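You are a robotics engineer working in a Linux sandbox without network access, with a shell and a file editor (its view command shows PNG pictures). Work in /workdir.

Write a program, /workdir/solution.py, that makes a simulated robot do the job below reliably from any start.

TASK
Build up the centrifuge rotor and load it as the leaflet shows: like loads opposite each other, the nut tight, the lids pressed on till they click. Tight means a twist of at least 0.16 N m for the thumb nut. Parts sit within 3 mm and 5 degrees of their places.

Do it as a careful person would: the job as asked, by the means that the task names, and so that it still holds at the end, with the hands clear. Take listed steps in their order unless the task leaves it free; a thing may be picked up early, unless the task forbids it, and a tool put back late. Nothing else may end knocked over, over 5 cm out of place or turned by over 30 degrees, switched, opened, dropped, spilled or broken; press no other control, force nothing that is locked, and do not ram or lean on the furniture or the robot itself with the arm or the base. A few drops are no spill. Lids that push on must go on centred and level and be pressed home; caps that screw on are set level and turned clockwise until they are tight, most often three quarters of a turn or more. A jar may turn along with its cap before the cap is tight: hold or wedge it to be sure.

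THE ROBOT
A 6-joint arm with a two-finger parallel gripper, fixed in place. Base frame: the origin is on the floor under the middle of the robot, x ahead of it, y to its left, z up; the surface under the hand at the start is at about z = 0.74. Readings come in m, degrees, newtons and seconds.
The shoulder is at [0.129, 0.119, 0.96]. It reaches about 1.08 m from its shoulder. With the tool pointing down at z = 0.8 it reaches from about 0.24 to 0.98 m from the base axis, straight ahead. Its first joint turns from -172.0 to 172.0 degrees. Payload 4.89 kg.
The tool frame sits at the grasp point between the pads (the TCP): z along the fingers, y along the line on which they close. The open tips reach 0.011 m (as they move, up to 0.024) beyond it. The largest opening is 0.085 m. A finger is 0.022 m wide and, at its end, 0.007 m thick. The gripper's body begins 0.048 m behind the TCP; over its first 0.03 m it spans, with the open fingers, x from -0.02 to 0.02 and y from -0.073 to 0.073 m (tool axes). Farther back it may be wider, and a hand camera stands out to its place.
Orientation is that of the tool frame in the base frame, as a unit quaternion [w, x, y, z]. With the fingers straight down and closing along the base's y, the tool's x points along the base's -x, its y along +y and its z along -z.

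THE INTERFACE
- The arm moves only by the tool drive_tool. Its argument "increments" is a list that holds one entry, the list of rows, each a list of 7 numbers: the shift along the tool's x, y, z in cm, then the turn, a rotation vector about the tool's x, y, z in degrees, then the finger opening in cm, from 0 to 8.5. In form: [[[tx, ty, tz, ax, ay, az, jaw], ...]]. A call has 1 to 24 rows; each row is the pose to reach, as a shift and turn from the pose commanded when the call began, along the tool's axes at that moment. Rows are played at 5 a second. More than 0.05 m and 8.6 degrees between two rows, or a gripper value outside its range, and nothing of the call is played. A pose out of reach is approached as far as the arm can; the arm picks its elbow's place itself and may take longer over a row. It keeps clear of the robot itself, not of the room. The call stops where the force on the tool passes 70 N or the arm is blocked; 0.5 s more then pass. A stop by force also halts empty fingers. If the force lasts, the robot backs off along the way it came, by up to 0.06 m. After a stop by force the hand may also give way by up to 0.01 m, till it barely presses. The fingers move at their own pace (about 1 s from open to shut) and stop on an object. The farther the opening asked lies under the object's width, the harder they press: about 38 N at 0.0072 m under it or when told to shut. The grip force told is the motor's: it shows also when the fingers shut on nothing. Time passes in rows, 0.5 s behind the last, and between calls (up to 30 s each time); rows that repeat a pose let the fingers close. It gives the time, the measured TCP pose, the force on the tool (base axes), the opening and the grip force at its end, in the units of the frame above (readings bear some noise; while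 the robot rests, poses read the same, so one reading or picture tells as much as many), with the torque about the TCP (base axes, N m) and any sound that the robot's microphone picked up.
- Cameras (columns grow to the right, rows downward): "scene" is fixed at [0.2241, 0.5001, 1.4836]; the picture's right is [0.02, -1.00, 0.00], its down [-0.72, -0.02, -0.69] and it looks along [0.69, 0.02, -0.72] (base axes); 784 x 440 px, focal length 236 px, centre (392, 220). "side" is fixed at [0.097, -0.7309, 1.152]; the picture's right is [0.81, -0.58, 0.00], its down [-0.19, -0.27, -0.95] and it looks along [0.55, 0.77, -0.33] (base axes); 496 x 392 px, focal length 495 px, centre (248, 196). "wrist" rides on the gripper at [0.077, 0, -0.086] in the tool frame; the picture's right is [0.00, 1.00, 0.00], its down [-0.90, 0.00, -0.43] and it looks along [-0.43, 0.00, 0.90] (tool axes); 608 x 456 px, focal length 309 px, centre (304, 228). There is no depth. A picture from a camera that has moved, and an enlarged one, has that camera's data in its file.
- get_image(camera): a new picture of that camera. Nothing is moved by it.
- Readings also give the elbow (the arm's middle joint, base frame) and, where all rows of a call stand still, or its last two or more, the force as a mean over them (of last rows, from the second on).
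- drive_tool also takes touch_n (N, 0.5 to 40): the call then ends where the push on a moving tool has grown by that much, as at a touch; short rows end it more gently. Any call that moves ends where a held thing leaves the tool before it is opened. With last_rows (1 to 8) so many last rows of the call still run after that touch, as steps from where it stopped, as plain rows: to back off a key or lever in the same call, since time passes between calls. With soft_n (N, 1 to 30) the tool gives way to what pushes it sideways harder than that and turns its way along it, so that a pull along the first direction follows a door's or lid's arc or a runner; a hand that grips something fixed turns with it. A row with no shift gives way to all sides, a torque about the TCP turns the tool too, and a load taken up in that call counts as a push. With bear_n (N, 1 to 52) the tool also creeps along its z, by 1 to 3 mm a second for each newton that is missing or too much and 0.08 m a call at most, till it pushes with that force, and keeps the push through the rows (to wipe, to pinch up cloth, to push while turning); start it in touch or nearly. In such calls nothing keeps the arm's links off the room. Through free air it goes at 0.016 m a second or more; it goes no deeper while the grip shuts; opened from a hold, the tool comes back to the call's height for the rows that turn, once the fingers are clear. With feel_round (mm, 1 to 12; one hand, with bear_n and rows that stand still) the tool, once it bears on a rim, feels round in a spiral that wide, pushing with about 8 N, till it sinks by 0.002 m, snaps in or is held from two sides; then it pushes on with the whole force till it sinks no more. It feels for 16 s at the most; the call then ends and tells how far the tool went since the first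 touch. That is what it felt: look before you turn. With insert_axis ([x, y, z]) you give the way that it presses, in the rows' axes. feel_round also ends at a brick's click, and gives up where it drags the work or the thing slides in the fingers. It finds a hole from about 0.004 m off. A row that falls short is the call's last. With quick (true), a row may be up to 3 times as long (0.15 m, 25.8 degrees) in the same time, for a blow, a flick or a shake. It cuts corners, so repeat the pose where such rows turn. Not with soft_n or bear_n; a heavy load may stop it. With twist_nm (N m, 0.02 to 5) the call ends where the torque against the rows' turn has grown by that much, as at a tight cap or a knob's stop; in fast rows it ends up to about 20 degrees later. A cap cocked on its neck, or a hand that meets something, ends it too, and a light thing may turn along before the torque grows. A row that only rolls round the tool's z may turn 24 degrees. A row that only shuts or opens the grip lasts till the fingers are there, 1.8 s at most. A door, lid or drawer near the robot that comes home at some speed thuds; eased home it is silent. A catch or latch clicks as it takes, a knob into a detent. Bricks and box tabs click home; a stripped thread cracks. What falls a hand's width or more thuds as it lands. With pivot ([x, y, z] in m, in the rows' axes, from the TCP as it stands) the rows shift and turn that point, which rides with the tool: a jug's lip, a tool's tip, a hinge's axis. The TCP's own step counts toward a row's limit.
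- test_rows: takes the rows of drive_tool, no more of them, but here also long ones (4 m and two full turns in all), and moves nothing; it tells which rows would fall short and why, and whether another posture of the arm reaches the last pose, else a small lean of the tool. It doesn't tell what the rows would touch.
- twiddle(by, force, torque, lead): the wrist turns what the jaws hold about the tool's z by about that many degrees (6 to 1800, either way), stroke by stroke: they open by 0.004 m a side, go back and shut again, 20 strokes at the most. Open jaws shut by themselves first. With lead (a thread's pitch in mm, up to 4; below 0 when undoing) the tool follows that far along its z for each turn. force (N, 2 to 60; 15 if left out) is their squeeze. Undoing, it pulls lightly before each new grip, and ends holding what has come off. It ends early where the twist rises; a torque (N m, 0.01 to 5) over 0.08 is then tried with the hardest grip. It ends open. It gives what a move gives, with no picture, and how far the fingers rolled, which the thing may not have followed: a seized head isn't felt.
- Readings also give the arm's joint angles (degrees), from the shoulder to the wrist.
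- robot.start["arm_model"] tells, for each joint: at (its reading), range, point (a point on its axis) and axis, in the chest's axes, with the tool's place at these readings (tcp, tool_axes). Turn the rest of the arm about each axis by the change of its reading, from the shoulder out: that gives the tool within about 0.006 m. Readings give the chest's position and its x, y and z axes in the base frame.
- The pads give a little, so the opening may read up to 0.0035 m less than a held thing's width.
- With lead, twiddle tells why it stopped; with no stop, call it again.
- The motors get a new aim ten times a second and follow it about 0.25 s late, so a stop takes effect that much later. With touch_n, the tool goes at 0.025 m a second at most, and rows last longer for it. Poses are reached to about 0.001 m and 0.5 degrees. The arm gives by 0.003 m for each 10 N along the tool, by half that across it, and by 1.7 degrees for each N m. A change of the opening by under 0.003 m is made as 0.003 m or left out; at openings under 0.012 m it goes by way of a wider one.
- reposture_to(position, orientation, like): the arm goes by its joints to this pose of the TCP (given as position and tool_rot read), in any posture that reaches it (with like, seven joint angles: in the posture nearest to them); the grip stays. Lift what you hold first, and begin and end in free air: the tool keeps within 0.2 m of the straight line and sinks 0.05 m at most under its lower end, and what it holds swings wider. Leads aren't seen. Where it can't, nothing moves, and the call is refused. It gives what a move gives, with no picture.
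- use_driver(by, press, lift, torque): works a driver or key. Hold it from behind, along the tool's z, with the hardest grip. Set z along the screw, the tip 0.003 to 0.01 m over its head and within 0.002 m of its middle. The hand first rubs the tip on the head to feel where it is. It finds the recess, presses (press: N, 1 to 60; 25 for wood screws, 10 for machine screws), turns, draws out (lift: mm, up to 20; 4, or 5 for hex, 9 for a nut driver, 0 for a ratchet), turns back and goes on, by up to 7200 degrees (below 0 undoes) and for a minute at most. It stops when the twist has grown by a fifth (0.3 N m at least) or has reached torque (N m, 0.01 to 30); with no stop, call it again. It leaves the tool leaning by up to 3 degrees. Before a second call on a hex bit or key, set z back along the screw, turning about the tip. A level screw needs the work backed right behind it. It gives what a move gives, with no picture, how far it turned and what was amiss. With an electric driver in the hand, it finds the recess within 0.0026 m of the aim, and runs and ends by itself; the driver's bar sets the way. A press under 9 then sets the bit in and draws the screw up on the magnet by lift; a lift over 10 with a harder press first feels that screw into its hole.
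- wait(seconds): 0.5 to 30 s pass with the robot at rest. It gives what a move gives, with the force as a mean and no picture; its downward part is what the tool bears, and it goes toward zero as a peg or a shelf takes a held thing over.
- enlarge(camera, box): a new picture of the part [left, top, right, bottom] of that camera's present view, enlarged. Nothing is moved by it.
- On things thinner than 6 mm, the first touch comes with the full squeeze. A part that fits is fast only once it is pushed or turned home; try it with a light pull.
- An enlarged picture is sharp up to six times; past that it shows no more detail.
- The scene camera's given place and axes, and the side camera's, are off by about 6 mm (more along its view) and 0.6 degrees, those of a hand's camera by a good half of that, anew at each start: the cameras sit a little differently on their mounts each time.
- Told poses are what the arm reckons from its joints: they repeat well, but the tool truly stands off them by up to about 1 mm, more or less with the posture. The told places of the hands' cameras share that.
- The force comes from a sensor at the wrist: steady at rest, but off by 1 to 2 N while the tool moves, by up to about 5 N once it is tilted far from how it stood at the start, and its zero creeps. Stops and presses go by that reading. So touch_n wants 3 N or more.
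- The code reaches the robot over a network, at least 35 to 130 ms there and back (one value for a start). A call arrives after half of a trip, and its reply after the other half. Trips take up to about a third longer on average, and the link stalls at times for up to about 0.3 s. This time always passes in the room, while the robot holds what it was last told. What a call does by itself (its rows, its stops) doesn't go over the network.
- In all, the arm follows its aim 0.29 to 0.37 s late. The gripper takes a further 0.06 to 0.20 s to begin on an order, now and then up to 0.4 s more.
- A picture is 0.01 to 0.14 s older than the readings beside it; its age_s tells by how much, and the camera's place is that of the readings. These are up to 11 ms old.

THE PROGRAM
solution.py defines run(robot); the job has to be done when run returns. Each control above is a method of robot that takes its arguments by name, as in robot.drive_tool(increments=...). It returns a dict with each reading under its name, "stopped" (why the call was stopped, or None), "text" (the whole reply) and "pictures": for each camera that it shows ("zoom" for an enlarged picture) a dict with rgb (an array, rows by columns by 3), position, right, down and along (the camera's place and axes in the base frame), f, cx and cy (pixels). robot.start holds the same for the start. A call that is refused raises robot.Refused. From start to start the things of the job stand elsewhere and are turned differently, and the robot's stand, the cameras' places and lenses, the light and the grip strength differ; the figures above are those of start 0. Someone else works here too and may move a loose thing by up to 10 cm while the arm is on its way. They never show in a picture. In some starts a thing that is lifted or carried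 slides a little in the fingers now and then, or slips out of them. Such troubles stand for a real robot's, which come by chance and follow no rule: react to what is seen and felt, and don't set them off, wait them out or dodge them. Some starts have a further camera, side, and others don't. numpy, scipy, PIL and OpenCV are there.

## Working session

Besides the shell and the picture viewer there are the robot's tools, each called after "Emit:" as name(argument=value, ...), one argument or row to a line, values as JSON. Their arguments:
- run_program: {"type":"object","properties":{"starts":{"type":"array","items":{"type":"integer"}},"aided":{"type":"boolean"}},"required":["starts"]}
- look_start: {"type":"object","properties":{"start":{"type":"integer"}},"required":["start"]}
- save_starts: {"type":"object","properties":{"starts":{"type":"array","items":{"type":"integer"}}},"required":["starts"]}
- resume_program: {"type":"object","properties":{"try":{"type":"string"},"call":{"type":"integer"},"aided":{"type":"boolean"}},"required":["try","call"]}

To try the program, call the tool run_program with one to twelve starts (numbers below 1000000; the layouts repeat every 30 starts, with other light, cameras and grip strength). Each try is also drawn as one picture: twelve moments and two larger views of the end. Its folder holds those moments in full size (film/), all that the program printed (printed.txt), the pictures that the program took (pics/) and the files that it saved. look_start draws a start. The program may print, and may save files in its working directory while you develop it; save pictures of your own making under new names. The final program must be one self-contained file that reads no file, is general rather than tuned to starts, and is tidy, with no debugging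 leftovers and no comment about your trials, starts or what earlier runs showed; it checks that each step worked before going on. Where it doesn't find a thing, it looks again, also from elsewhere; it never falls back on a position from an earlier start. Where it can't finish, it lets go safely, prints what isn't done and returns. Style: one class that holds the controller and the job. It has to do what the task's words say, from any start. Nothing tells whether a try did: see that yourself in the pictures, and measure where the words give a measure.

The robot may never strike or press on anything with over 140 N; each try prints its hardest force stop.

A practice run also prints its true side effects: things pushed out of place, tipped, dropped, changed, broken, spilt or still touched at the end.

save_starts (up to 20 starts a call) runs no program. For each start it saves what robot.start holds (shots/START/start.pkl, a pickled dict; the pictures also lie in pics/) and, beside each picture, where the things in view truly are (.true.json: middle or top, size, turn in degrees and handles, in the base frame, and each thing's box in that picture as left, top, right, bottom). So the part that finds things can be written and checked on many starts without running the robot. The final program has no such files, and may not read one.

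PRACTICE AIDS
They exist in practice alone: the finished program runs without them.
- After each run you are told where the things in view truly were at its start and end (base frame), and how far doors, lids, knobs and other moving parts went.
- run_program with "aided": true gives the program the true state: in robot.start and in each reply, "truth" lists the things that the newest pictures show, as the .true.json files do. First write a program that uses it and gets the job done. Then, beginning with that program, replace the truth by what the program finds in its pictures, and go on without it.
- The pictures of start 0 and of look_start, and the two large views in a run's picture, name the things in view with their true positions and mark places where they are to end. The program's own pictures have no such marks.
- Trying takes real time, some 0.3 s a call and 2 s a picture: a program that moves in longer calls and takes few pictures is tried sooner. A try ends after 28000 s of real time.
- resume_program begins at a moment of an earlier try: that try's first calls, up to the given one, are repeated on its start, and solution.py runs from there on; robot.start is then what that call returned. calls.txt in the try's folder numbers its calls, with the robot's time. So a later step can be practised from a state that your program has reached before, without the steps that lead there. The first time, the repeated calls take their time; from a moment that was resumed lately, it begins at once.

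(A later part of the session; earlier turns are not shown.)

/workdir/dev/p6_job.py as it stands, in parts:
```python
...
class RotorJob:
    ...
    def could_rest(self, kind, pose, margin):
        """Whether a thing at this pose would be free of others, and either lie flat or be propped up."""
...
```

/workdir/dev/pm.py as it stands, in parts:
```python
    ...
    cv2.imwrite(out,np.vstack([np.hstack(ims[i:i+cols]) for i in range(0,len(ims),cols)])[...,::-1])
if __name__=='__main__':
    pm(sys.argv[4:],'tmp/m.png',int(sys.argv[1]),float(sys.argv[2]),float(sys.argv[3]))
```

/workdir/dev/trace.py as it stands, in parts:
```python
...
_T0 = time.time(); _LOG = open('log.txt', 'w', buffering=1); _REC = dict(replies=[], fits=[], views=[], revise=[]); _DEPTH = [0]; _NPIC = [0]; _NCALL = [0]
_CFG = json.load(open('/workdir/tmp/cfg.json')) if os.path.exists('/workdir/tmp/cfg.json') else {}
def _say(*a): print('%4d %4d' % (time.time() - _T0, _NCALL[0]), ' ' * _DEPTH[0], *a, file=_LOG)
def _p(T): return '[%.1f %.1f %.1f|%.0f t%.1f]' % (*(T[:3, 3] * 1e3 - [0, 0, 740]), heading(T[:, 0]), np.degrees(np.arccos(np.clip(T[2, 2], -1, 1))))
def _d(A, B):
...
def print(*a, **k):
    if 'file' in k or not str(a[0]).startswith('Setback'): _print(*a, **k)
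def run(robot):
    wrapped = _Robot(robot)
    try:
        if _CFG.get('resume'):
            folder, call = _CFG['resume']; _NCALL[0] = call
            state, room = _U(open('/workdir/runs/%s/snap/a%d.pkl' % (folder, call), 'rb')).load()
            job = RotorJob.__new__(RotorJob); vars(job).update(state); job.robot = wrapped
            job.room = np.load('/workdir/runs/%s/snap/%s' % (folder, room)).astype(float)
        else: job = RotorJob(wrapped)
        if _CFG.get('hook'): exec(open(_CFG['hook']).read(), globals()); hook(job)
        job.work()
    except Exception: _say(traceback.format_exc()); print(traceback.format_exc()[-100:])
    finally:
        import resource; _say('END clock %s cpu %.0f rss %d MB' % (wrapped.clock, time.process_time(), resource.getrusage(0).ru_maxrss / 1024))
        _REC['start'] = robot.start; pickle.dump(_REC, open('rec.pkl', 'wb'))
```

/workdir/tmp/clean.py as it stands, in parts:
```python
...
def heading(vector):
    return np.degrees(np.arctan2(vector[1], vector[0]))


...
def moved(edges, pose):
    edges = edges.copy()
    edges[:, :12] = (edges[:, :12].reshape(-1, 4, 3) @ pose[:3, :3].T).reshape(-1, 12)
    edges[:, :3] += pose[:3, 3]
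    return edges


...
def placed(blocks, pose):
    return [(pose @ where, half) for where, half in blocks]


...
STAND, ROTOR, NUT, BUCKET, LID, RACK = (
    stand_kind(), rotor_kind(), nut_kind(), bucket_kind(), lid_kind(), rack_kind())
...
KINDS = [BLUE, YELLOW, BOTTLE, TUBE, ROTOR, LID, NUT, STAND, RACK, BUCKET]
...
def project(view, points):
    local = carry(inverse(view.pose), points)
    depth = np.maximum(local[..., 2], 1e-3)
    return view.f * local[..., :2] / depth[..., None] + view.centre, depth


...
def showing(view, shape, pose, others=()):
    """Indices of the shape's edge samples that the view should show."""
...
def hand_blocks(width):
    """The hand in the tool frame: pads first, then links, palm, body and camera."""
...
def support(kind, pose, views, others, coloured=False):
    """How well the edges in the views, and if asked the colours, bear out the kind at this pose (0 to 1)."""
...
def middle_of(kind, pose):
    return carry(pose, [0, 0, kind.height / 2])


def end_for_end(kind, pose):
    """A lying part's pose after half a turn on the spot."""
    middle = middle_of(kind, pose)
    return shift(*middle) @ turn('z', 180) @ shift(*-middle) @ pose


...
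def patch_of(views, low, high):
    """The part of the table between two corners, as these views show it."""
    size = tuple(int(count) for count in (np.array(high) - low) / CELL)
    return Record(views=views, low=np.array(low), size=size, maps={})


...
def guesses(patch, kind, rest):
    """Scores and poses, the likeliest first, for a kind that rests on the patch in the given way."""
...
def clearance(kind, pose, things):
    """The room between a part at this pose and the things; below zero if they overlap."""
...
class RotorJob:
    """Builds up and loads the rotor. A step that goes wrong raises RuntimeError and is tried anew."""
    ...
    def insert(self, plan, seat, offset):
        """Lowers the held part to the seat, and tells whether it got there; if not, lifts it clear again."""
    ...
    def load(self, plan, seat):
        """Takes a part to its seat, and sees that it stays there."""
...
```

Emit:
run_program(
  starts=[0,1,5,11,27,4,8],
)

```text
start 0: the program ran to its end; ended at 1109 s after 613 calls; force stops 0; side effects: none; picture: runs/015_start0/film.png
truly, at the start (base frame, m): rotor stand middle [0.588, 0.177, 0.787], turned 29.0 degrees; centrifuge rotor middle [0.604, 0.607, 0.758], turned 131.0 degrees; rotor bucket middle [0.421, 0.241, 0.773], turned -91.0 degrees; tube adapter middle [0.762, 0.128, 0.776], turned -11.0 degrees; culture tube middle [0.655, -0.031, 0.795], turned -95.0 degrees; culture tube middle [0.651, -0.081, 0.795], turned -95.0 degrees; rotor bucket middle [0.564, 0.382, 0.773], turned -93.0 degrees; tube adapter middle [0.452, -0.057, 0.776], turned 128.0 degrees; culture tube middle [0.707, -0.035, 0.795], turned -95.0 degrees; culture tube middle [0.703, -0.085, 0.795], turned -95.0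 degrees; rotor bucket middle [0.783, 0.442, 0.773], turned -52.0 degrees; tube adapter middle [0.777, 0.236, 0.776], turned -21.0 degrees; specimen bottle middle [0.469, -0.32, 0.79], turned -103.0 degrees; rotor bucket middle [0.439, 0.58, 0.773], turned -103.0 degrees; tube adapter middle [0.845, -0.176, 0.776], turned 89.0 degrees; specimen bottle middle [0.586, -0.052, 0.79], turned -108.0 degrees
truly, at the end (base frame, m): rotor stand middle [0.588, 0.177, 0.787], turned 29.0 degrees; centrifuge rotor middle [0.588, 0.177, 0.804], turned 119.0 degrees; rotor bucket middle [0.62, 0.12, 0.785], turned -151.0 degrees; tube adapter middle [0.53, 0.145, 0.792], turned -62.0 degrees; culture tube middle [0.524, 0.155, 0.812], turned -35.0 degrees; culture tube middle [0.652, 0.197, 0.812], turned -121.0 degrees; rotor bucket middle [0.646, 0.208, 0.785], turned 119.0 degrees; tube adapter middle [0.647, 0.208, 0.792], turned 119.0 degrees; culture tube middle [0.536, 0.133, 0.812], turned -99.0 degrees; culture tube middle [0.641, 0.219, 0.812], turned -71.0 degrees; rotor bucket middle [0.557, 0.236, 0.785], turned 29.0 degrees; tube adapter middle [0.62, 0.12, 0.792], turned 29.0 degrees; specimen bottle middle [0.621, 0.119, 0.812], turned -34.0 degrees; rotor bucket middle [0.531, 0.145, 0.785], turned 118.0 degrees; tube adapter middle [0.557, 0.236, 0.792], turned -151.0 degrees; specimen bottle middle [0.557, 0.237, 0.812], turned -102.0 degrees
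The rotor is built up and loaded.

start 1: the program ran to its end; ended at 1477 s after 631 calls; force stops 0; side effects: none; picture: runs/015_start1/film.png
truly, at the start (base frame, m): rotor stand middle [0.647, 0.212, 0.787], turned -89.0 degrees; centrifuge rotor middle [0.711, 0.615, 0.758], turned 161.0 degrees; rotor bucket middle [0.487, 0.288, 0.773], turned 117.0 degrees; tube adapter middle [0.53, -0.327, 0.776], turned -95.0 degrees; culture tube middle [0.664, 0.01, 0.795], turned -90.0 degrees; culture tube middle [0.664, -0.04, 0.795], turned -90.0 degrees; rotor bucket middle [0.432, 0.502, 0.773], turned -129.0 degrees; tube adapter middle [0.47, -0.082, 0.776], turned 13.0 degrees; culture tube middle [0.716, 0.01, 0.795], turned -90.0 degrees; culture tube middle [0.716, -0.04, 0.795], turned -90.0 degrees; rotor bucket middle [0.647, 0.405, 0.773], turned -122.0 degrees; tube adapter middle [0.46, 0.18, 0.776], turned -138.0 degrees; specimen bottle middle [0.807, 0.055, 0.79], turned -134.0 degrees; rotor bucket middle [0.517, 0.576, 0.773], turned 108.0 degrees; tube adapter middle [0.839, -0.236, 0.776], turned 142.0 degrees; specimen bottle middle [0.879, -0.063, 0.79], turned -106.0 degrees
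truly, at the end (base frame, m): rotor stand middle [0.647, 0.212, 0.787], turned -89.0 degrees; centrifuge rotor middle [0.647, 0.212, 0.804], turned 91.0 degrees; rotor bucket middle [0.645, 0.278, 0.785], turned -180.0 degrees; tube adapter middle [0.712, 0.212, 0.792], turned 91.0 degrees; culture tube middle [0.581, 0.197, 0.812], turned -54.0 degrees; culture tube middle [0.712, 0.224, 0.812], turned 8.0 degrees; rotor bucket middle [0.58, 0.21, 0.785], turned -89.0 degrees; tube adapter middle [0.581, 0.21, 0.792], turned 91.0 degrees; culture tube middle [0.581, 0.223, 0.812], turned -35.0 degrees; culture tube middle [0.712, 0.199, 0.812], turned -94.0 degrees; rotor bucket middle [0.713, 0.212, 0.785], turned -89.0 degrees; tube adapter middle [0.647, 0.145, 0.792], turned -179.0 degrees; specimen bottle middle [0.759, 0.014, 0.753], turned -164.0 degrees; rotor bucket middle [0.647, 0.146, 0.785], turned 1.0 degrees; tube adapter middle [0.645, 0.278, 0.792], turned -180.0 degrees; specimen bottle middle [0.647, 0.145, 0.812], turned -133.0 degrees
Not fitted: 1 x bottle, 4 x lid.

start 5: the program ran to its end; ended at 1741 s after 800 calls; force stops 0; side effects: none; picture: runs/015_start5/film.png
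truly, at the start (base frame, m): rotor stand middle [0.644, 0.101, 0.787], turned -90.0 degrees; centrifuge rotor middle [0.782, 0.486, 0.758], turned -132.0 degrees; rotor bucket middle [0.479, 0.274, 0.773], turned 69.0 degrees; tube adapter middle [0.794, -0.077, 0.776], turned -118.0 degrees; culture tube middle [0.664, -0.04, 0.795], turned -90.0 degrees; culture tube middle [0.664, -0.09, 0.795], turned -90.0 degrees; rotor bucket middle [0.623, 0.473, 0.773], turned 85.0 degrees; tube adapter middle [0.558, -0.333, 0.776], turned 50.0 degrees; culture tube middle [0.716, -0.04, 0.795], turned -90.0 degrees; culture tube middle [0.716, -0.09, 0.795], turned -90.0 degrees; rotor bucket middle [0.501, 0.421, 0.773], turned -171.0 degrees; tube adapter middle [0.5, -0.104, 0.776], turned 86.0 degrees; specimen bottle middle [0.552, -0.071, 0.79], turned 7.0 degrees; rotor bucket middle [0.505, 0.552, 0.773], turned -33.0 degrees; tube adapter middle [0.521, -0.212, 0.776], turned 75.0 degrees; specimen bottle middle [0.799, 0.07, 0.79], turned -76.0 degrees
truly, at the end (base frame, m): rotor stand middle [0.643, 0.101, 0.787], turned -90.0 degrees; centrifuge rotor middle [0.643, 0.102, 0.804], turned -179.0 degrees; rotor bucket middle [0.71, 0.103, 0.785], turned -89.0 degrees; tube adapter middle [0.64, 0.31, 0.777], turned -64.0 degrees; culture tube middle [0.664, -0.04, 0.795], turned -90.0 degrees; culture tube middle [0.664, -0.09, 0.795], turned -90.0 degrees; rotor bucket middle [0.644, 0.035, 0.785], turned 1.0 degrees; tube adapter middle [0.558, -0.333, 0.776], turned 50.0 degrees; culture tube middle [0.716, -0.04, 0.795], turned -90.0 degrees; culture tube middle [0.716, -0.09, 0.795], turned -90.0 degrees; rotor bucket middle [0.577, 0.101, 0.785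], turned 91.0 degrees; tube adapter middle [0.5, -0.104, 0.776], turned 86.0 degrees; specimen bottle middle [0.552, -0.071, 0.79], turned 7.0 degrees; rotor bucket middle [0.536, 0.603, 0.76], turned -31.0 degrees; tube adapter middle [0.521, -0.212, 0.776], turned 75.0 degrees; specimen bottle middle [0.799, 0.07, 0.79], turned -76.0 degrees
Not fitted: 1 x bucket, 2 x blue adapter, 2 x yellow adapter, 4 x tube, 2 x bottle, 4 x lid.

start 11: the program ran to its end; ended at 1665 s after 963 calls; force stops 0; side effects: none; picture: runs/015_start11/film.png
truly, at the start (base frame, m): rotor stand middle [0.544, 0.129, 0.787], turned 174.0 degrees; centrifuge rotor middle [0.65, 0.533, 0.758], turned 101.0 degrees; rotor bucket middle [0.452, 0.384, 0.773], turned -122.0 degrees; tube adapter middle [0.357, -0.228, 0.776], turned 171.0 degrees; culture tube middle [0.53, -0.057, 0.795], turned -103.0 degrees; culture tube middle [0.519, -0.106, 0.795], turned -103.0 degrees; rotor bucket middle [0.375, 0.26, 0.773], turned -152.0 degrees; tube adapter middle [0.426, -0.134, 0.776], turned -41.0 degrees; culture tube middle [0.581, -0.069, 0.795], turned -103.0 degrees; culture tube middle [0.57, -0.118, 0.795], turned -103.0 degrees; rotor bucket middle [0.621, 0.353, 0.773], turned 84.0 degrees; tube adapter middle [0.378, -0.039, 0.776], turned -85.0 degrees; specimen bottle middle [0.676, -0.357, 0.79], turned -38.0 degrees; rotor bucket middle [0.453, 0.551, 0.773], turned -90.0 degrees; tube adapter middle [0.389, 0.117, 0.776], turned 140.0 degrees; specimen bottle middle [0.8, -0.157, 0.79], turned -68.0 degrees
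truly, at the end (base frame, m): rotor stand middle [0.544, 0.129, 0.787], turned 174.0 degrees; centrifuge rotor middle [0.544, 0.129, 0.804], turned 85.0 degrees; rotor bucket middle [0.477, 0.135, 0.785], turned -96.0 degrees; tube adapter middle [0.61, 0.124, 0.792], turned -95.0 degrees; culture tube middle [0.478, 0.122, 0.812], turned -49.0 degrees; culture tube middle [0.481, 0.146, 0.812], turned 6.0 degrees; rotor bucket middle [0.609, 0.123, 0.785], turned -95.0 degrees; tube adapter middle [0.478, 0.134, 0.792], turned 84.0 degrees; culture tube middle [0.612, 0.136, 0.812], turned -9.0 degrees; culture tube middle [0.61, 0.111, 0.812], turned -51.0 degrees; rotor bucket middle [0.55, 0.194, 0.785], turned -6.0 degrees; tube adapter middle [0.551, 0.195, 0.792], turned -6.0 degrees; specimen bottle middle [0.538, 0.064, 0.812], turned -15.0 degrees; rotor bucket middle [0.538, 0.063, 0.785], turned 174.0 degrees; tube adapter middle [0.538, 0.064, 0.792], turned 175.0 degrees; specimen bottle middle [0.551, 0.196, 0.812], turned -169.0 degrees
Not fitted: 1 x lid.

start 27: the program ran to its end; ended at 1115 s after 577 calls; force stops 0; side effects: none; picture: runs/015_start27/film.png
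truly, at the start (base frame, m): rotor stand middle [0.73, -0.214, 0.787], turned -52.0 degrees; centrifuge rotor middle [1.083, -0.01, 0.758], turned -41.0 degrees; rotor bucket middle [0.857, 0.059, 0.773], turned 135.0 degrees; tube adapter middle [0.286, -0.399, 0.776], turned -132.0 degrees; culture tube middle [0.669, -0.413, 0.795], turned -124.0 degrees; culture tube middle [0.641, -0.455, 0.795], turned -124.0 degrees; rotor bucket middle [0.918, 0.206, 0.773], turned -65.0 degrees; tube adapter middle [0.497, -0.515, 0.776], turned 9.0 degrees; culture tube middle [0.712, -0.442, 0.795], turned -124.0 degrees; culture tube middle [0.684, -0.484, 0.795], turned -124.0 degrees; rotor bucket middle [0.843, -0.083, 0.773], turned 11.0 degrees; tube adapter middle [0.414, -0.388, 0.776], turned 127.0 degrees; specimen bottle middle [0.605, -0.079, 0.79], turned 128.0 degrees; rotor bucket middle [0.958, 0.088, 0.773], turned 162.0 degrees; tube adapter middle [0.591, -0.615, 0.776], turned -85.0 degrees; specimen bottle middle [0.861, -0.29, 0.79], turned 48.0 degrees
truly, at the end (base frame, m): rotor stand middle [0.73, -0.214, 0.787], turned -52.0 degrees; centrifuge rotor middle [0.731, -0.214, 0.804], turned -143.0 degrees; rotor bucket middle [0.795, 0.089, 0.773], turned 133.0 degrees; tube adapter middle [0.286, -0.399, 0.776], turned -132.0 degrees; culture tube middle [0.669, -0.413, 0.795], turned -124.0 degrees; culture tube middle [0.641, -0.455, 0.795], turned -124.0 degrees; rotor bucket middle [0.679, -0.254, 0.785], turned -53.0 degrees; tube adapter middle [0.497, -0.515, 0.776], turned 9.0 degrees; culture tube middle [0.712, -0.442, 0.795], turned -124.0 degrees; culture tube middle [0.684, -0.484, 0.795], turned -124.0 degrees; rotor bucket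 middle [0.853, -0.085, 0.773], turned 11.0 degrees; tube adapter middle [0.414, -0.388, 0.776], turned 127.0 degrees; specimen bottle middle [0.605, -0.079, 0.79], turned 128.0 degrees; rotor bucket middle [0.783, -0.174, 0.785], turned 128.0 degrees; tube adapter middle [0.591, -0.615, 0.776], turned -85.0 degrees; specimen bottle middle [0.861, -0.29, 0.79], turned 48.0 degrees
Not fitted: 2 x bucket, 2 x blue adapter, 2 x yellow adapter, 4 x tube, 2 x bottle, 4 x lid.

start 4: the program ran to its end; ended at 1797 s after 901 calls; force stops 0; side effects: none; picture: runs/015_start4/film.png
truly, at the start (base frame, m): rotor stand middle [0.532, 0.24, 0.787], turned 166.0 degrees; centrifuge rotor middle [0.613, 0.58, 0.758], turned -96.0 degrees; rotor bucket middle [0.394, 0.405, 0.773], turned 161.0 degrees; tube adapter middle [0.338, -0.134, 0.776], turned 129.0 degrees; culture tube middle [0.57, 0.067, 0.795], turned -94.0 degrees; culture tube middle [0.567, 0.017, 0.795], turned -94.0 degrees; rotor bucket middle [0.345, 0.548, 0.773], turned 57.0 degrees; tube adapter middle [0.297, -0.007, 0.776], turned -28.0 degrees; culture tube middle [0.622, 0.064, 0.795], turned -94.0 degrees; culture tube middle [0.619, 0.014, 0.795], turned -94.0 degrees; rotor bucket middle [0.291, 0.697, 0.773], turned -7.0 degrees; tube adapter middle [0.521, -0.123, 0.776], turned -48.0 degrees; specimen bottle middle [0.442, 0.041, 0.79], turned -62.0 degrees; rotor bucket middle [0.448, 0.663, 0.773], turned -172.0 degrees; tube adapter middle [0.426, -0.094, 0.776], turned 41.0 degrees; specimen bottle middle [0.299, 0.075, 0.79], turned -127.0 degrees
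truly, at the end (base frame, m): rotor stand middle [0.532, 0.24, 0.787], turned 166.0 degrees; centrifuge rotor middle [0.532, 0.24, 0.804], turned -104.0 degrees; rotor bucket middle [0.515, 0.176, 0.785], turned 166.0 degrees; tube adapter middle [0.467, 0.257, 0.792], turned -104.0 degrees; culture tube middle [0.598, 0.237, 0.812], turned -25.0 degrees; culture tube middle [0.469, 0.27, 0.812], turned 24.0 degrees; rotor bucket middle [0.597, 0.225, 0.785], turned 76.0 degrees; tube adapter middle [0.596, 0.225, 0.792], turned 76.0 degrees; culture tube middle [0.592, 0.213, 0.812], turned -62.0 degrees; culture tube middle [0.464, 0.245, 0.812], turned -30.0 degrees; rotor bucket middle [0.548, 0.305, 0.785], turned -14.0 degrees; tube adapter middle [0.515, 0.177, 0.792], turned -14.0 degrees; specimen bottle middle [0.516, 0.178, 0.812], turned -38.0 degrees; rotor bucket middle [0.468, 0.257, 0.785], turned -104.0 degrees; tube adapter middle [0.547, 0.304, 0.792], turned -14.0 degrees; specimen bottle middle [0.547, 0.303, 0.812], turned -122.0 degrees
The rotor is built up and loaded.

start 8: the program ran to its end; ended at 1092 s after 598 calls; force stops 0; side effects: none; picture: runs/015_start8/film.png
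truly, at the start (base frame, m): rotor stand middle [0.479, 0.134, 0.787], turned 2.0 degrees; centrifuge rotor middle [0.784, 0.471, 0.758], turned 143.0 degrees; rotor bucket middle [0.395, 0.362, 0.773], turned -38.0 degrees; tube adapter middle [0.392, -0.065, 0.776], turned -102.0 degrees; culture tube middle [0.688, -0.097, 0.795], turned -108.0 degrees; culture tube middle [0.673, -0.145, 0.795], turned -108.0 degrees; rotor bucket middle [0.568, 0.386, 0.773], turned -84.0 degrees; tube adapter middle [0.509, -0.021, 0.776], turned 49.0 degrees; culture tube middle [0.738, -0.113, 0.795], turned -108.0 degrees; culture tube middle [0.722, -0.161, 0.795], turned -108.0 degrees; rotor bucket middle [0.684, 0.153, 0.773], turned 131.0 degrees; tube adapter middle [0.525, -0.291, 0.776], turned 81.0 degrees; specimen bottle middle [0.478, -0.116, 0.79], turned 150.0 degrees; rotor bucket middle [0.506, 0.548, 0.773], turned -141.0 degrees; tube adapter middle [0.576, -0.222, 0.776], turned 174.0 degrees; specimen bottle middle [0.566, -0.14, 0.79], turned -155.0 degrees
truly, at the end (base frame, m): rotor stand middle [0.479, 0.134, 0.787], turned 2.0 degrees; centrifuge rotor middle [0.479, 0.134, 0.804], turned -178.0 degrees; rotor bucket middle [0.481, 0.067, 0.785], turned 2.0 degrees; tube adapter middle [0.544, 0.137, 0.792], turned -88.0 degrees; culture tube middle [0.543, 0.124, 0.812], turned -155.0 degrees; culture tube middle [0.542, 0.149, 0.812], turned -45.0 degrees; rotor bucket middle [0.476, 0.201, 0.785], turned -178.0 degrees; tube adapter middle [0.413, 0.133, 0.792], turned -88.0 degrees; culture tube middle [0.414, 0.12, 0.812], turned -157.0 degrees; culture tube middle [0.414, 0.145, 0.812], turned -49.0 degrees; rotor bucket middle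 [0.545, 0.137, 0.785], turned 92.0 degrees; tube adapter middle [0.481, 0.068, 0.792], turned -178.0 degrees; specimen bottle middle [0.476, 0.2, 0.812], turned 170.0 degrees; rotor bucket middle [0.412, 0.132, 0.785], turned 92.0 degrees; tube adapter middle [0.475, 0.201, 0.792], turned -178.0 degrees; specimen bottle middle [0.482, 0.069, 0.812], turned -129.0 degrees
The rotor is built up and loaded.
```

```bash
cd /workdir && cat > dev/sb.sh <<'E'
#!/bin/sh
# setbacks of runs
for d in "$@"; do echo "== $d $(tail -1 $d/log.txt)"; grep -h '!!\|add ->\|insert -> False' $d/log.txt | sed 's/  */ /g; s/ clock / @/; s/^ *[0-9]* //; s/out of the fingers//; s/is not where it was/MOVED/' | cut -c1-75 | tr '\n' ';' | cut -c1-${W:-1300}; echo; done
E
chmod +x dev/sb.sh; dev/sb.sh runs/015_*; ls runs/015_start0/film | tail -5
```

```text
== runs/015_start0 1845  613  END clock 1108.6 cpu 99 rss 516 MB
513 insert -> False left 38.0;

== runs/015_start1 2539  631  END clock 1477.2 cpu 554 rss 526 MB
398 !! travel the bottle slipped  @760.7;412 add -> bottle[745.0 61.1 11.3|15 t89.4];434 !! fetch there is no way to take a bottle @835.7;448 !! fetch there is no way to take a bottle @883.7;462 !! fetch there is no way to take a bottle @927.9;476 !! fetch there is no way to take a bottle @973.3;490 !! fetch there is no way to take a bottle @1018.8;504 !! fetch there is no way to take a bottle @1063.5;518 !! fetch there is no way to take a bottle @1108.0;532 !! fetch there is no way to take a bottle @1153.4;546 !! fetch there is no way to take a bottle @1192.2;560 !! fetch there is no way to take a bottle @1232.7;574 !! fetch there is no way to take a bottle @1278.2;588 !! fetch there is no way to take a bottle @1321.8;602 !! fetch there is no way to take a bottle @1361.6;616 !! fetch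 there is no way to take a bottle @1407.1;630 !! fetch there is no way to take a bottle @1445.9;

== runs/015_start11 5705  963  END clock 1664.5 cpu 3142 rss 565 MB
505 !! take the lid MOVED @920.8;519 add -> lid[360.1 -168.7 23.6|-4 t92.6];615 insert -> False left 30.7;

== runs/015_start27 2301  577  END clock 1115.4 cpu 671 rss 550 MB
78 !! take the rotor slipped  @127.5;93 add -> rotor[1083.2 -11.2 -1.0|48 t0.0];115 insert -> False left 62.9;169 !! take the bucket did not come between the fingers @440.2;183 add -> bucket[794.5 88.0 66.3|134 t180.0];193 !! travel the bucket slipped  @479.4;207 add -> bucket[853.0 -86.0 66.3|11 t180.0];239 !! travel the bucket slipped  @555.2;253 add -> bucket[789.0 -117.9 54.4|48 t101.5];259 !! take the bucket MOVED @614.8;339 add -> bucket[937.4 154.4 20.7|-106 t91.2];380 !! fetch there is no way to take a bucket @826.7;394 !! fetch there is no way to take a bucket @846.9;408 !! fetch there is no way to take a bucket @864.9;422 !! fetch there is no way to take a bucket @886.4;436 !! fetch there is no way to take a bucket @906.9;450 !! fetch there is no way to take a bucket @925.4;464 !! fetch there is no way to take a bucket @945.0;478 !! fetch there is no way to take a bucket @964.7;492 !! fetch there is no way to take a bucket @982.1;506 !! fetch there is no way to take a bucket @1004.3;520 !! fetch there is no way to take a bucket @1027.2;534 !! fetch there is no way to take a bucket @1049.0;548 !! fetch there is no way to take a bucket @1070.1;562 !! fetch there is no way to take a bucket @1090.1;576 !! fetch there is no way to take a bucket @1109.1;

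== runs/015_start4 3286  901  END clock 1796.8 cpu 656 rss 561 MB
177 !! travel the bucket slipped  @426.3;191 add -> bucket[684.4 117.3 96.3|108 t121.4];214 !! fetch there is no way to take a bucket @509.0;228 add -> bucket[766.4 -47.4 65.1|116 t87.0];231 !! take the bucket MOVED @571.2;310 add -> bucket[539.9 363.9 66.3|167 t180.0];321 !! take the bucket did not come between the fingers @725.4;335 add -> bucket[539.8 363.2 65.9|168 t179.1];346 !! take the bucket did not come between the fingers @790.4;360 add -> bucket[539.6 363.2 66.3|168 t180.0];370 !! take the bucket did not come between the fingers @826.5;384 add -> bucket[539.5 363.2 66.3|169 t180.0];394 !! take the bucket did not come between the fingers @865.2;408 add -> bucket[539.3 363.2 65.3|168 t178.8];419 !! take the bucket did not come between the fingers @931.3;433 add -> bucket[539.3 363.6 -0.3|168 t0.1];725 !! take the lid MOVED @1443.3;739 add -> lid[551.3 -277.3 23.3|164 t92.6];

== runs/015_start5 7814  800  END clock 1741.1 cpu 4967 rss 632 MB
201 !! take the bucket slipped  @466.4;281 add -> lid[802.6 -280.5 23.1|-128 t92.4];281 add -> bucket[863.7 -22.2 74.0|-11 t91.6];299 !! fetch there is no way to take a bucket @632.5;313 add -> bucket[656.7 -177.4 63.7|50 t87.4];313 !! fetch there is no way to take a bucket @664.2;327 add -> bucket[816.4 -30.6 97.0|-107 t121.6];327 !! fetch there is no way to take a bucket @710.3;399 add -> bucket[573.6 -66.8 36.1|93 t86.8];403 !! take the bucket MOVED @882.3;483 add -> bucket[885.0 -36.9 45.3|-7 t90.8];483 !! fetch there is no way to take a bucket @992.9;497 add -> bucket[1029.7 120.3 41.6|-132 t89.5];497 !! fetch there is no way to take a bucket @1041.6;512 add -> bucket[1004.0 -37.1 33.2|117 t90.5];512 !! fetch there is no way to take a bucket @1090.6;527 add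 -> bucket[842.4 -58.8 28.4|-92 t86.2];527 !! fetch there is no way to take a bucket @1139.9;541 add -> bucket[963.0 136.6 44.7|-105 t92.1];541 !! fetch there is no way to take a bucket @1187.5;614 add -> lid[450.3 -369.5 24.0|131 t94.4];614 add -> bucket[921.3 -88.8 73.3|3 t90.3];614 !! fetch there is no way to take a bucket @1322.8;629 add -> bucket[974.4 -54.3 28.1|87 t86.0];629 !! fetch there is no way to take a bucket @1372.3;710 add -> tube[715.8 -39.1 5.0|-2 t0.0];710 add -> bucket[938.1 -43.4 44.3|2 t88.7];710 !! f

== runs/015_start8 1831  598  END clock 1092.0 cpu 85 rss 523 MB

07_471s.png
08_581s.png
09_754s.png
10_930s.png
11_1109s.png
```

View /workdir/runs/015_start0/film.png

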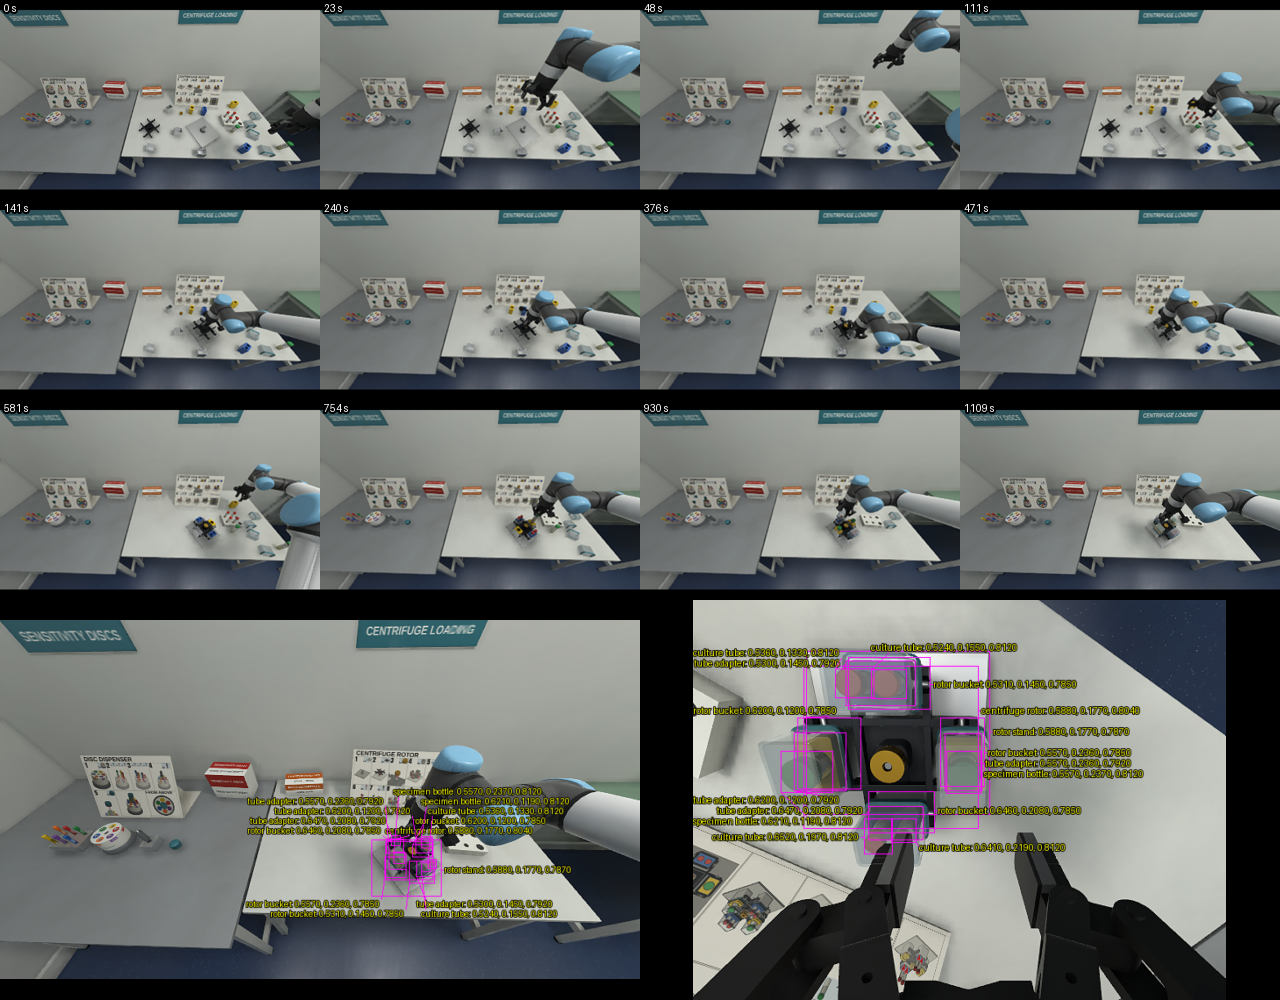

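```bash
cd /workdir && cat > dev/ov.py <<'E'
"""ov.py RUN fit# | vN ... : overlay montage of recorded fits -> tmp/m.png"""
import sys, pickle, glob, time, cv2, numpy as np
sys.path.insert(0, '/workdir/tmp')
import clean
from clean import *
KIND = {k.name: k for k in KINDS}
class _U(pickle.Unpickler):
    def persistent_load(s, n): return KIND[n]
def P(T): return '[%.1f %.1f %.1f|%.0f t%.1f]' % (*(T[:3, 3] * 1e3 - [0, 0, 740]), heading(T[:, 0]), np.degrees(np.arccos(np.clip(T[2, 2], -1, 1))))
class Fake:
    Refused = KeyError
    def test_rows(s, **k): return {}
class Run:
    def __init__(s, name):
        s.dir = glob.glob('/workdir/runs/%s' % name)[0]
        s.rec = pickle.load(open(s.dir + '/rec.pkl', 'rb'))
        s.files = [f for f in sorted(glob.glob(s.dir + '/pics/*.png'), key=lambda f: int(f.split('/')[-1].split('_')[0])) if not f.split('/')[-1].startswith('000_')]
        s.meta = {v['n']: v for v in s.rec['views']}
        s.files = s.files[len(s.files) - len(s.meta):]
        s.mount = s.rec['views'][-1]['mount']
    def view(s, n):
        m = s.meta[n]; rgb = cv2.imread(s.files[n])[..., ::-1].copy()
        return Record(n=n, rgb=rgb, f=m['f'], centre=m['centre'], tool=m['tool'], pose=m['tool'] @ s.mount, width=m['width'],
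                      hand=placed(hand_blocks(m['width'])[:-3], m['tool']), made={}, white=m['white'])
    def fit(s, i):
        f = s.rec['fits'][i]
        return KIND[f['kind']], f['pose'], [s.view(n) for n in f['views']], f['hiders']
    def job(s, tag):
        state, room = _U(open('%s/snap/%s.pkl' % (s.dir, tag), 'rb')).load()
        job = RotorJob.__new__(RotorJob); vars(job).update(state); job.robot = Fake()
        job.room = np.load('%s/snap/%s' % (s.dir, room)).astype(float); return job
    def revise(s, call):
        r = next(r for r in s.rec['revise'] if r['call'] == call); views = [s.view(n) for n in r['views']]
        for v, w in zip(views, r['white']): v.white = w
        return s.job('r%d' % call), views, r['low'], r['high']
def draw(view, kind, pose, hiders=(), img=None, col=(255, 0, 255)):
    img = view.rgb.copy() if img is None else img
    e = moved(kind.edges[showing(view, kind, pose, view.hand + list(hiders))], pose)
    for p in project(view, e[:, :3])[0]:
        cv2.circle(img, tuple(int(v) for v in (p - .5) * 16), 14, col, -1, cv2.LINE_AA, 4)
    return img
def crop(view, point, half=0.08, size=300):
    """a view cut out round a point"""
    c, d = project(view, np.array(point)); h = view.f * half / d; k = size / (2 * h)
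    rgb = cv2.warpAffine(view.rgb, np.array([[k, 0, -k * (c[0] - h) + (k - 1) / 2], [0, k, -k * (c[1] - h) + (k - 1) / 2]]), (size, size), flags=cv2.INTER_CUBIC)
    return Record(**{**vars(view), 'rgb': rgb, 'f': view.f * k, 'centre': (view.centre - c + h) * k, 'made': {}})
def montage(imgs, cols=3, size=(608, 456), out='/workdir/tmp/m.png'):
    imgs = [cv2.resize(i, size, interpolation=cv2.INTER_AREA) for i in imgs]
    cols = min(cols, len(imgs))
    while len(imgs) % cols: imgs.append(imgs[0] * 0)
    cv2.imwrite(out, np.vstack([np.hstack(imgs[i:i + cols]) for i in range(0, len(imgs), cols)])[..., ::-1])
def label(img, t):
    cv2.putText(img, t, (5, 22), 0, .6, (0, 0, 0), 4); cv2.putText(img, t, (5, 22), 0, .6, (255, 255, 0), 1); return img
if __name__ == '__main__':
    r = Run(sys.argv[1]); imgs = []
    for a in sys.argv[2:]:
        if a[0] == 'v':
            imgs.append(label(r.view(int(a[1:])).rgb, a)); continue
        kind, pose, views, hiders = r.fit(int(a))
        for v in views[:4]: imgs.append(label(draw(v, kind, pose, hiders), '#%s v%d' % (a, v.n)))
    montage(imgs, 2 if len(imgs) == 4 else 3, (480, 360))
E
cat > tmp/v1.py <<'E'
import sys; sys.path.insert(0,'dev')
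from ov import *
imgs=[]
for name,call in (('015_start27',183),('015_start27',253),('015_start4',191),('015_start5',None)):
    r=Run(name)
    call=call or r.rec['revise'][2]['call']
    print(name,[(x['call'],len(x['views'])) for x in r.rec['revise']][:6])
    job,views,low,high=r.revise(call)
    imgs+=[label(v.rgb.copy(),'%s %d v%d'%(name,call,v.n)) for v in views[:4]]
montage(imgs,4,(456,342))
E
python tmp/v1.py; grep -n "missing" runs/015_start{5,11,4,27,1}/log.txt | sed 's/revise.*missing/missing/' | awk -F: '{c[$1]++; if (c[$1]<5) print}' | cut -c1-100
```

```text
015_start27 [(69, 28), (93, 4), (183, 4), (207, 4), (253, 4), (273, 4)]
015_start27 [(69, 28), (93, 4), (183, 4), (207, 4), (253, 4), (273, 4)]
015_start4 [(70, 28), (191, 4), (228, 4), (245, 4), (310, 32), (335, 4)]
015_start5 [(70, 28), (215, 4), (281, 32), (313, 4), (327, 4), (341, 4)]
runs/015_start5/log.txt:4: 218   70    missing []
runs/015_start5/log.txt:73: 741  215    missing ['bucket']
runs/015_start5/log.txt:79:1957  281     missing []
runs/015_start5/log.txt:109:2195  313    missing []
runs/015_start11/log.txt:4: 235   69    missing ['lid']
runs/015_start11/log.txt:6: 759  135    missing ['lid']
runs/015_start11/log.txt:196:1990  519    missing ['lid']
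runs/015_start11/log.txt:198:2588  577     missing ['lid']
runs/015_start4/log.txt:4: 234   70    missing []
runs/015_start4/log.txt:63: 765  191    missing []
runs/015_start4/log.txt:91: 957  228    missing []
runs/015_start4/log.txt:104:1121  245    missing ['bucket']
runs/015_start27/log.txt:4: 239   69    missing []
runs/015_start27/log.txt:13: 341   93    missing []
runs/015_start27/log.txt:54: 743  183    missing []
runs/015_start27/log.txt:67: 795  207    missing []
runs/015_start1/log.txt:4: 225   69    missing []
runs/015_start1/log.txt:173:1156  412    missing []
runs/015_start1/log.txt:199:1350  448    missing []
runs/015_start1/log.txt:211:1469  462    missing []
```

View /workdir/tmp/m.png

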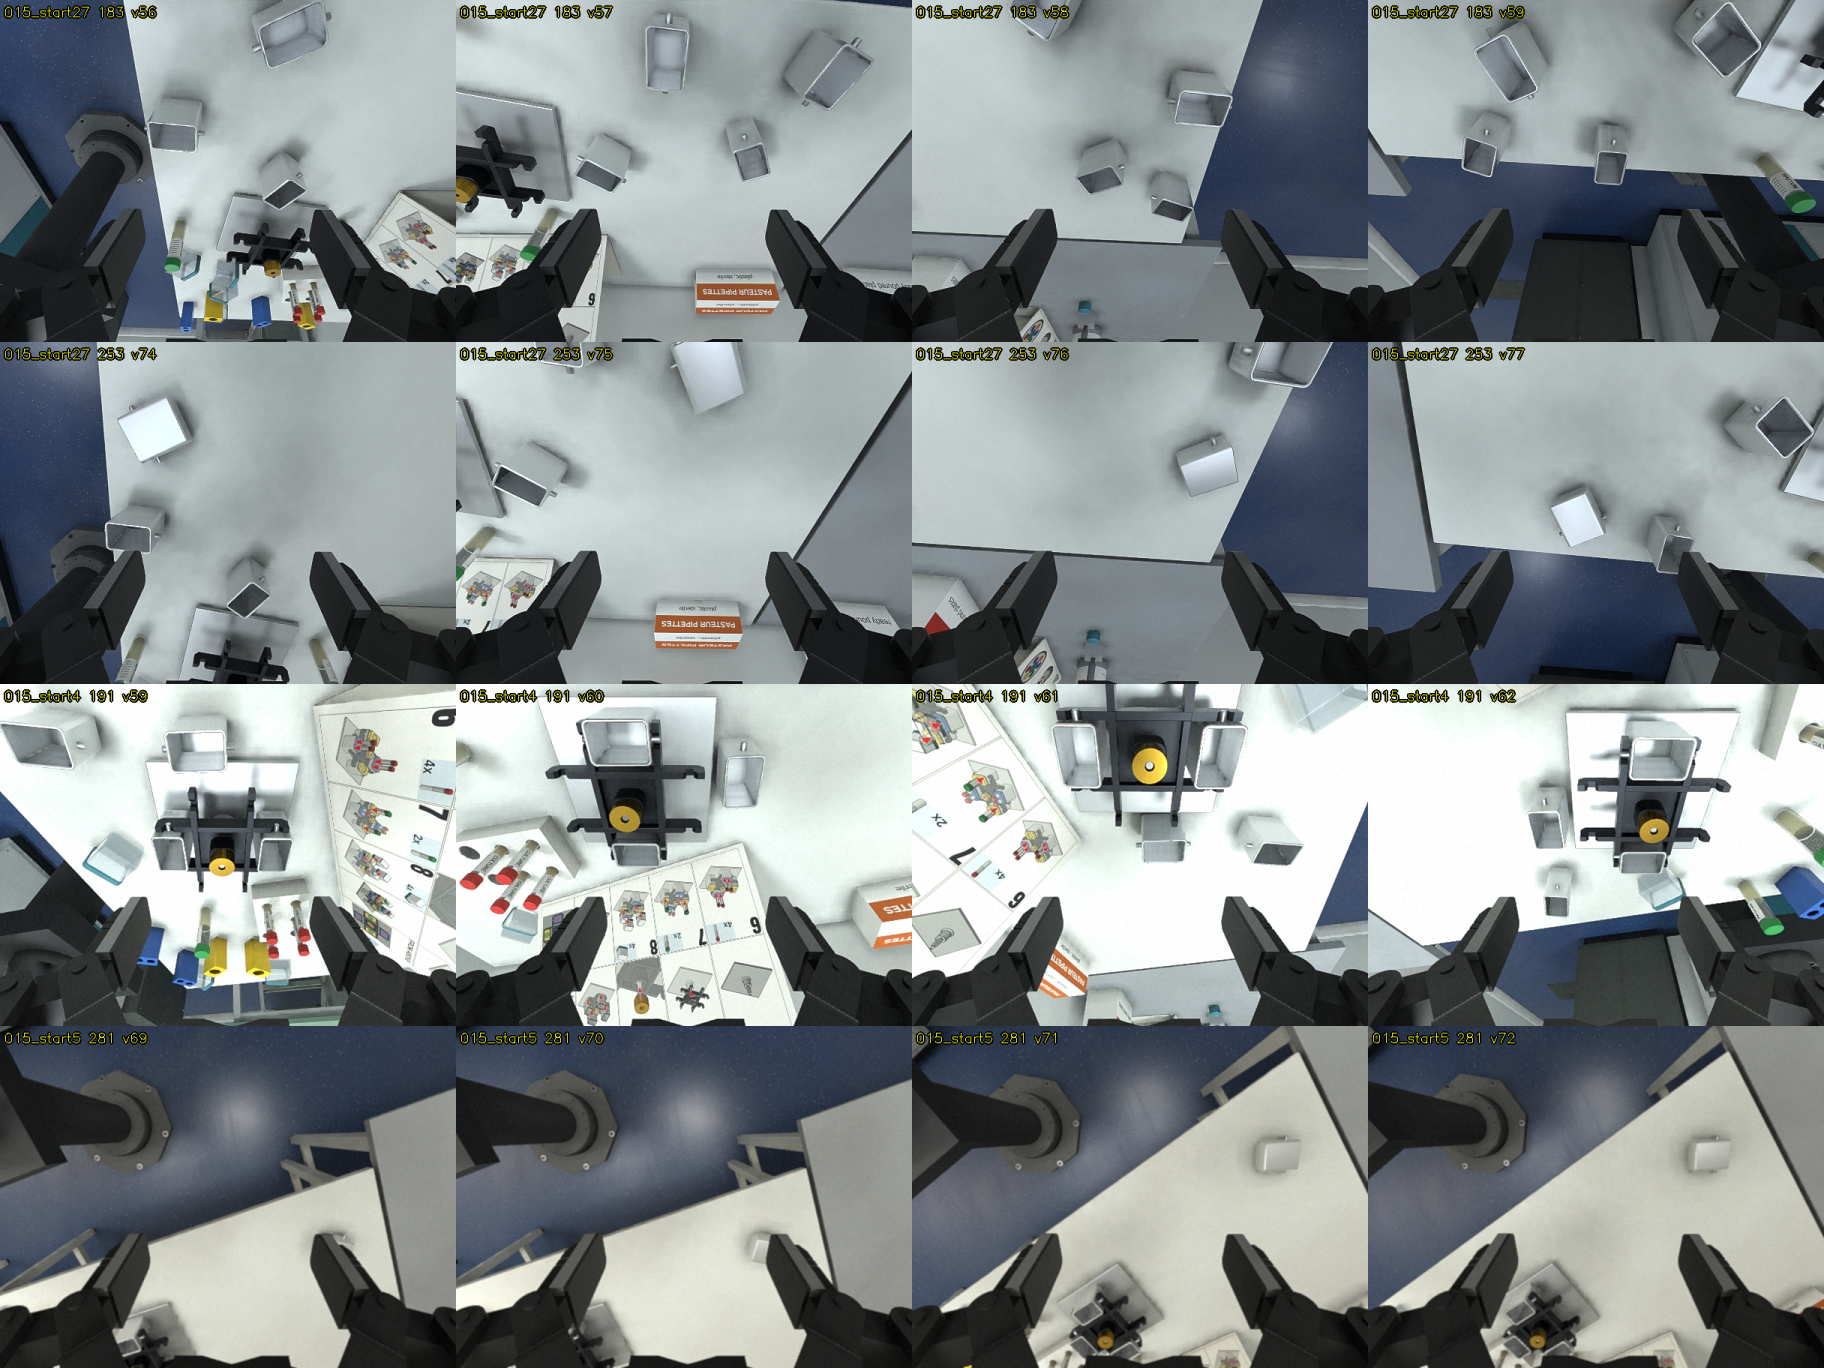

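```bash
cd /workdir && cat > tmp/v2.py <<'E'
import sys; sys.path.insert(0,'dev')
from ov import *
imgs=[]
for name,call in (('015_start27',183),('015_start27',253),('015_start4',191),('015_start5',215)):
    r=Run(name); job,views,low,high=r.revise(call); patch=patch_of(views,low,high); hid=job.hiders(None); kind=BUCKET
    found=[]
    for k,rest in enumerate(kind.rests):
        for score,pose in itertools.islice(guesses(patch,kind,rest),8):
            if not job.could_rest(kind,pose,.008): continue
            for start in [pose]+[end_for_end(kind,pose)]*int(abs(pose[2,2])<.5):
                f=fit(kind,start,views,hid,reaches=(5,4,3,2,1.5)); found.append((score+support(kind,f,views,hid,True),score,support(kind,f,views,hid),k,f))
    found.sort(key=lambda e:-e[0]); print(name,call)
    for e in found[:5]: print('  %.2f guess %.2f edges %.2f rest %d'%e[:4],P(e[4]),job.could_rest(kind,e[4],.003), '%.1f'%(1e3*clearance(kind,e[4],job.things)))
    if found:
        p=found[0][4]
        imgs+=[draw(crop(v,middle_of(kind,p),.07),kind,p,hid) for v in views]
montage(imgs,4,(300,300))
E
python tmp/v2.py
```

```text
015_start27 183
  1.05 guess 0.47 edges 0.57 rest 3 [794.5 88.0 66.3|134 t180.0] True 50.0
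  0.97 guess 0.39 edges 0.58 rest 0 [794.7 88.0 -0.0|134 t0.0] True 50.0
  0.52 guess 0.24 edges 0.28 rest 3 [847.3 -130.3 66.3|102 t180.0] False -6.8
  0.52 guess 0.29 edges 0.23 rest 2 [817.8 61.3 28.6|131 t80.3] True 50.0
  0.49 guess 0.29 edges 0.20 rest 2 [774.3 110.8 28.6|-49 t80.3] True 50.0
015_start27 253
  0.85 guess 0.32 edges 0.53 rest 1 [936.6 154.4 20.0|-106 t90.0] True 50.0
  0.73 guess 0.32 edges 0.41 rest 1 [872.6 173.4 20.0|73 t90.0] True 50.0
  0.45 guess 0.28 edges 0.18 rest 2 [883.9 172.3 28.6|-17 t80.3] True 50.0
  0.43 guess 0.24 edges 0.19 rest 3 [792.3 -81.3 66.3|130 t180.0] False -4.5
  0.41 guess 0.28 edges 0.14 rest 2 [945.4 153.1 28.6|164 t80.3] True 50.0
015_start4 191
  0.48 guess 0.30 edges 0.18 rest 3 [670.5 114.2 66.3|84 t180.0] True 0.6
  0.46 guess 0.21 edges 0.25 rest 2 [710.5 129.8 28.6|-132 t80.3] True 3.3
  0.43 guess 0.21 edges 0.22 rest 1 [516.8 309.0 20.0|76 t90.0] False -5.4
  0.43 guess 0.26 edges 0.17 rest 3 [694.8 110.6 66.3|95 t180.0] True 28.1
  0.42 guess 0.21 edges 0.21 rest 1 [580.8 292.3 20.0|-105 t90.0] False -5.2
015_start5 215
  0.57 guess 0.28 edges 0.29 rest 1 [520.0 573.6 20.0|148 t90.0] True 50.0
  0.53 guess 0.28 edges 0.25 rest 1 [556.5 629.6 20.0|-32 t90.0] True 50.0
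  0.38 guess 0.21 edges 0.17 rest 2 [553.4 631.2 28.6|-122 t80.3] True 50.0
  0.34 guess 0.21 edges 0.13 rest 2 [517.8 575.6 28.6|58 t80.3] True 50.0
  0.29 guess 0.18 edges 0.12 rest 2 [509.0 631.8 28.6|-30 t80.3] True 50.0
```

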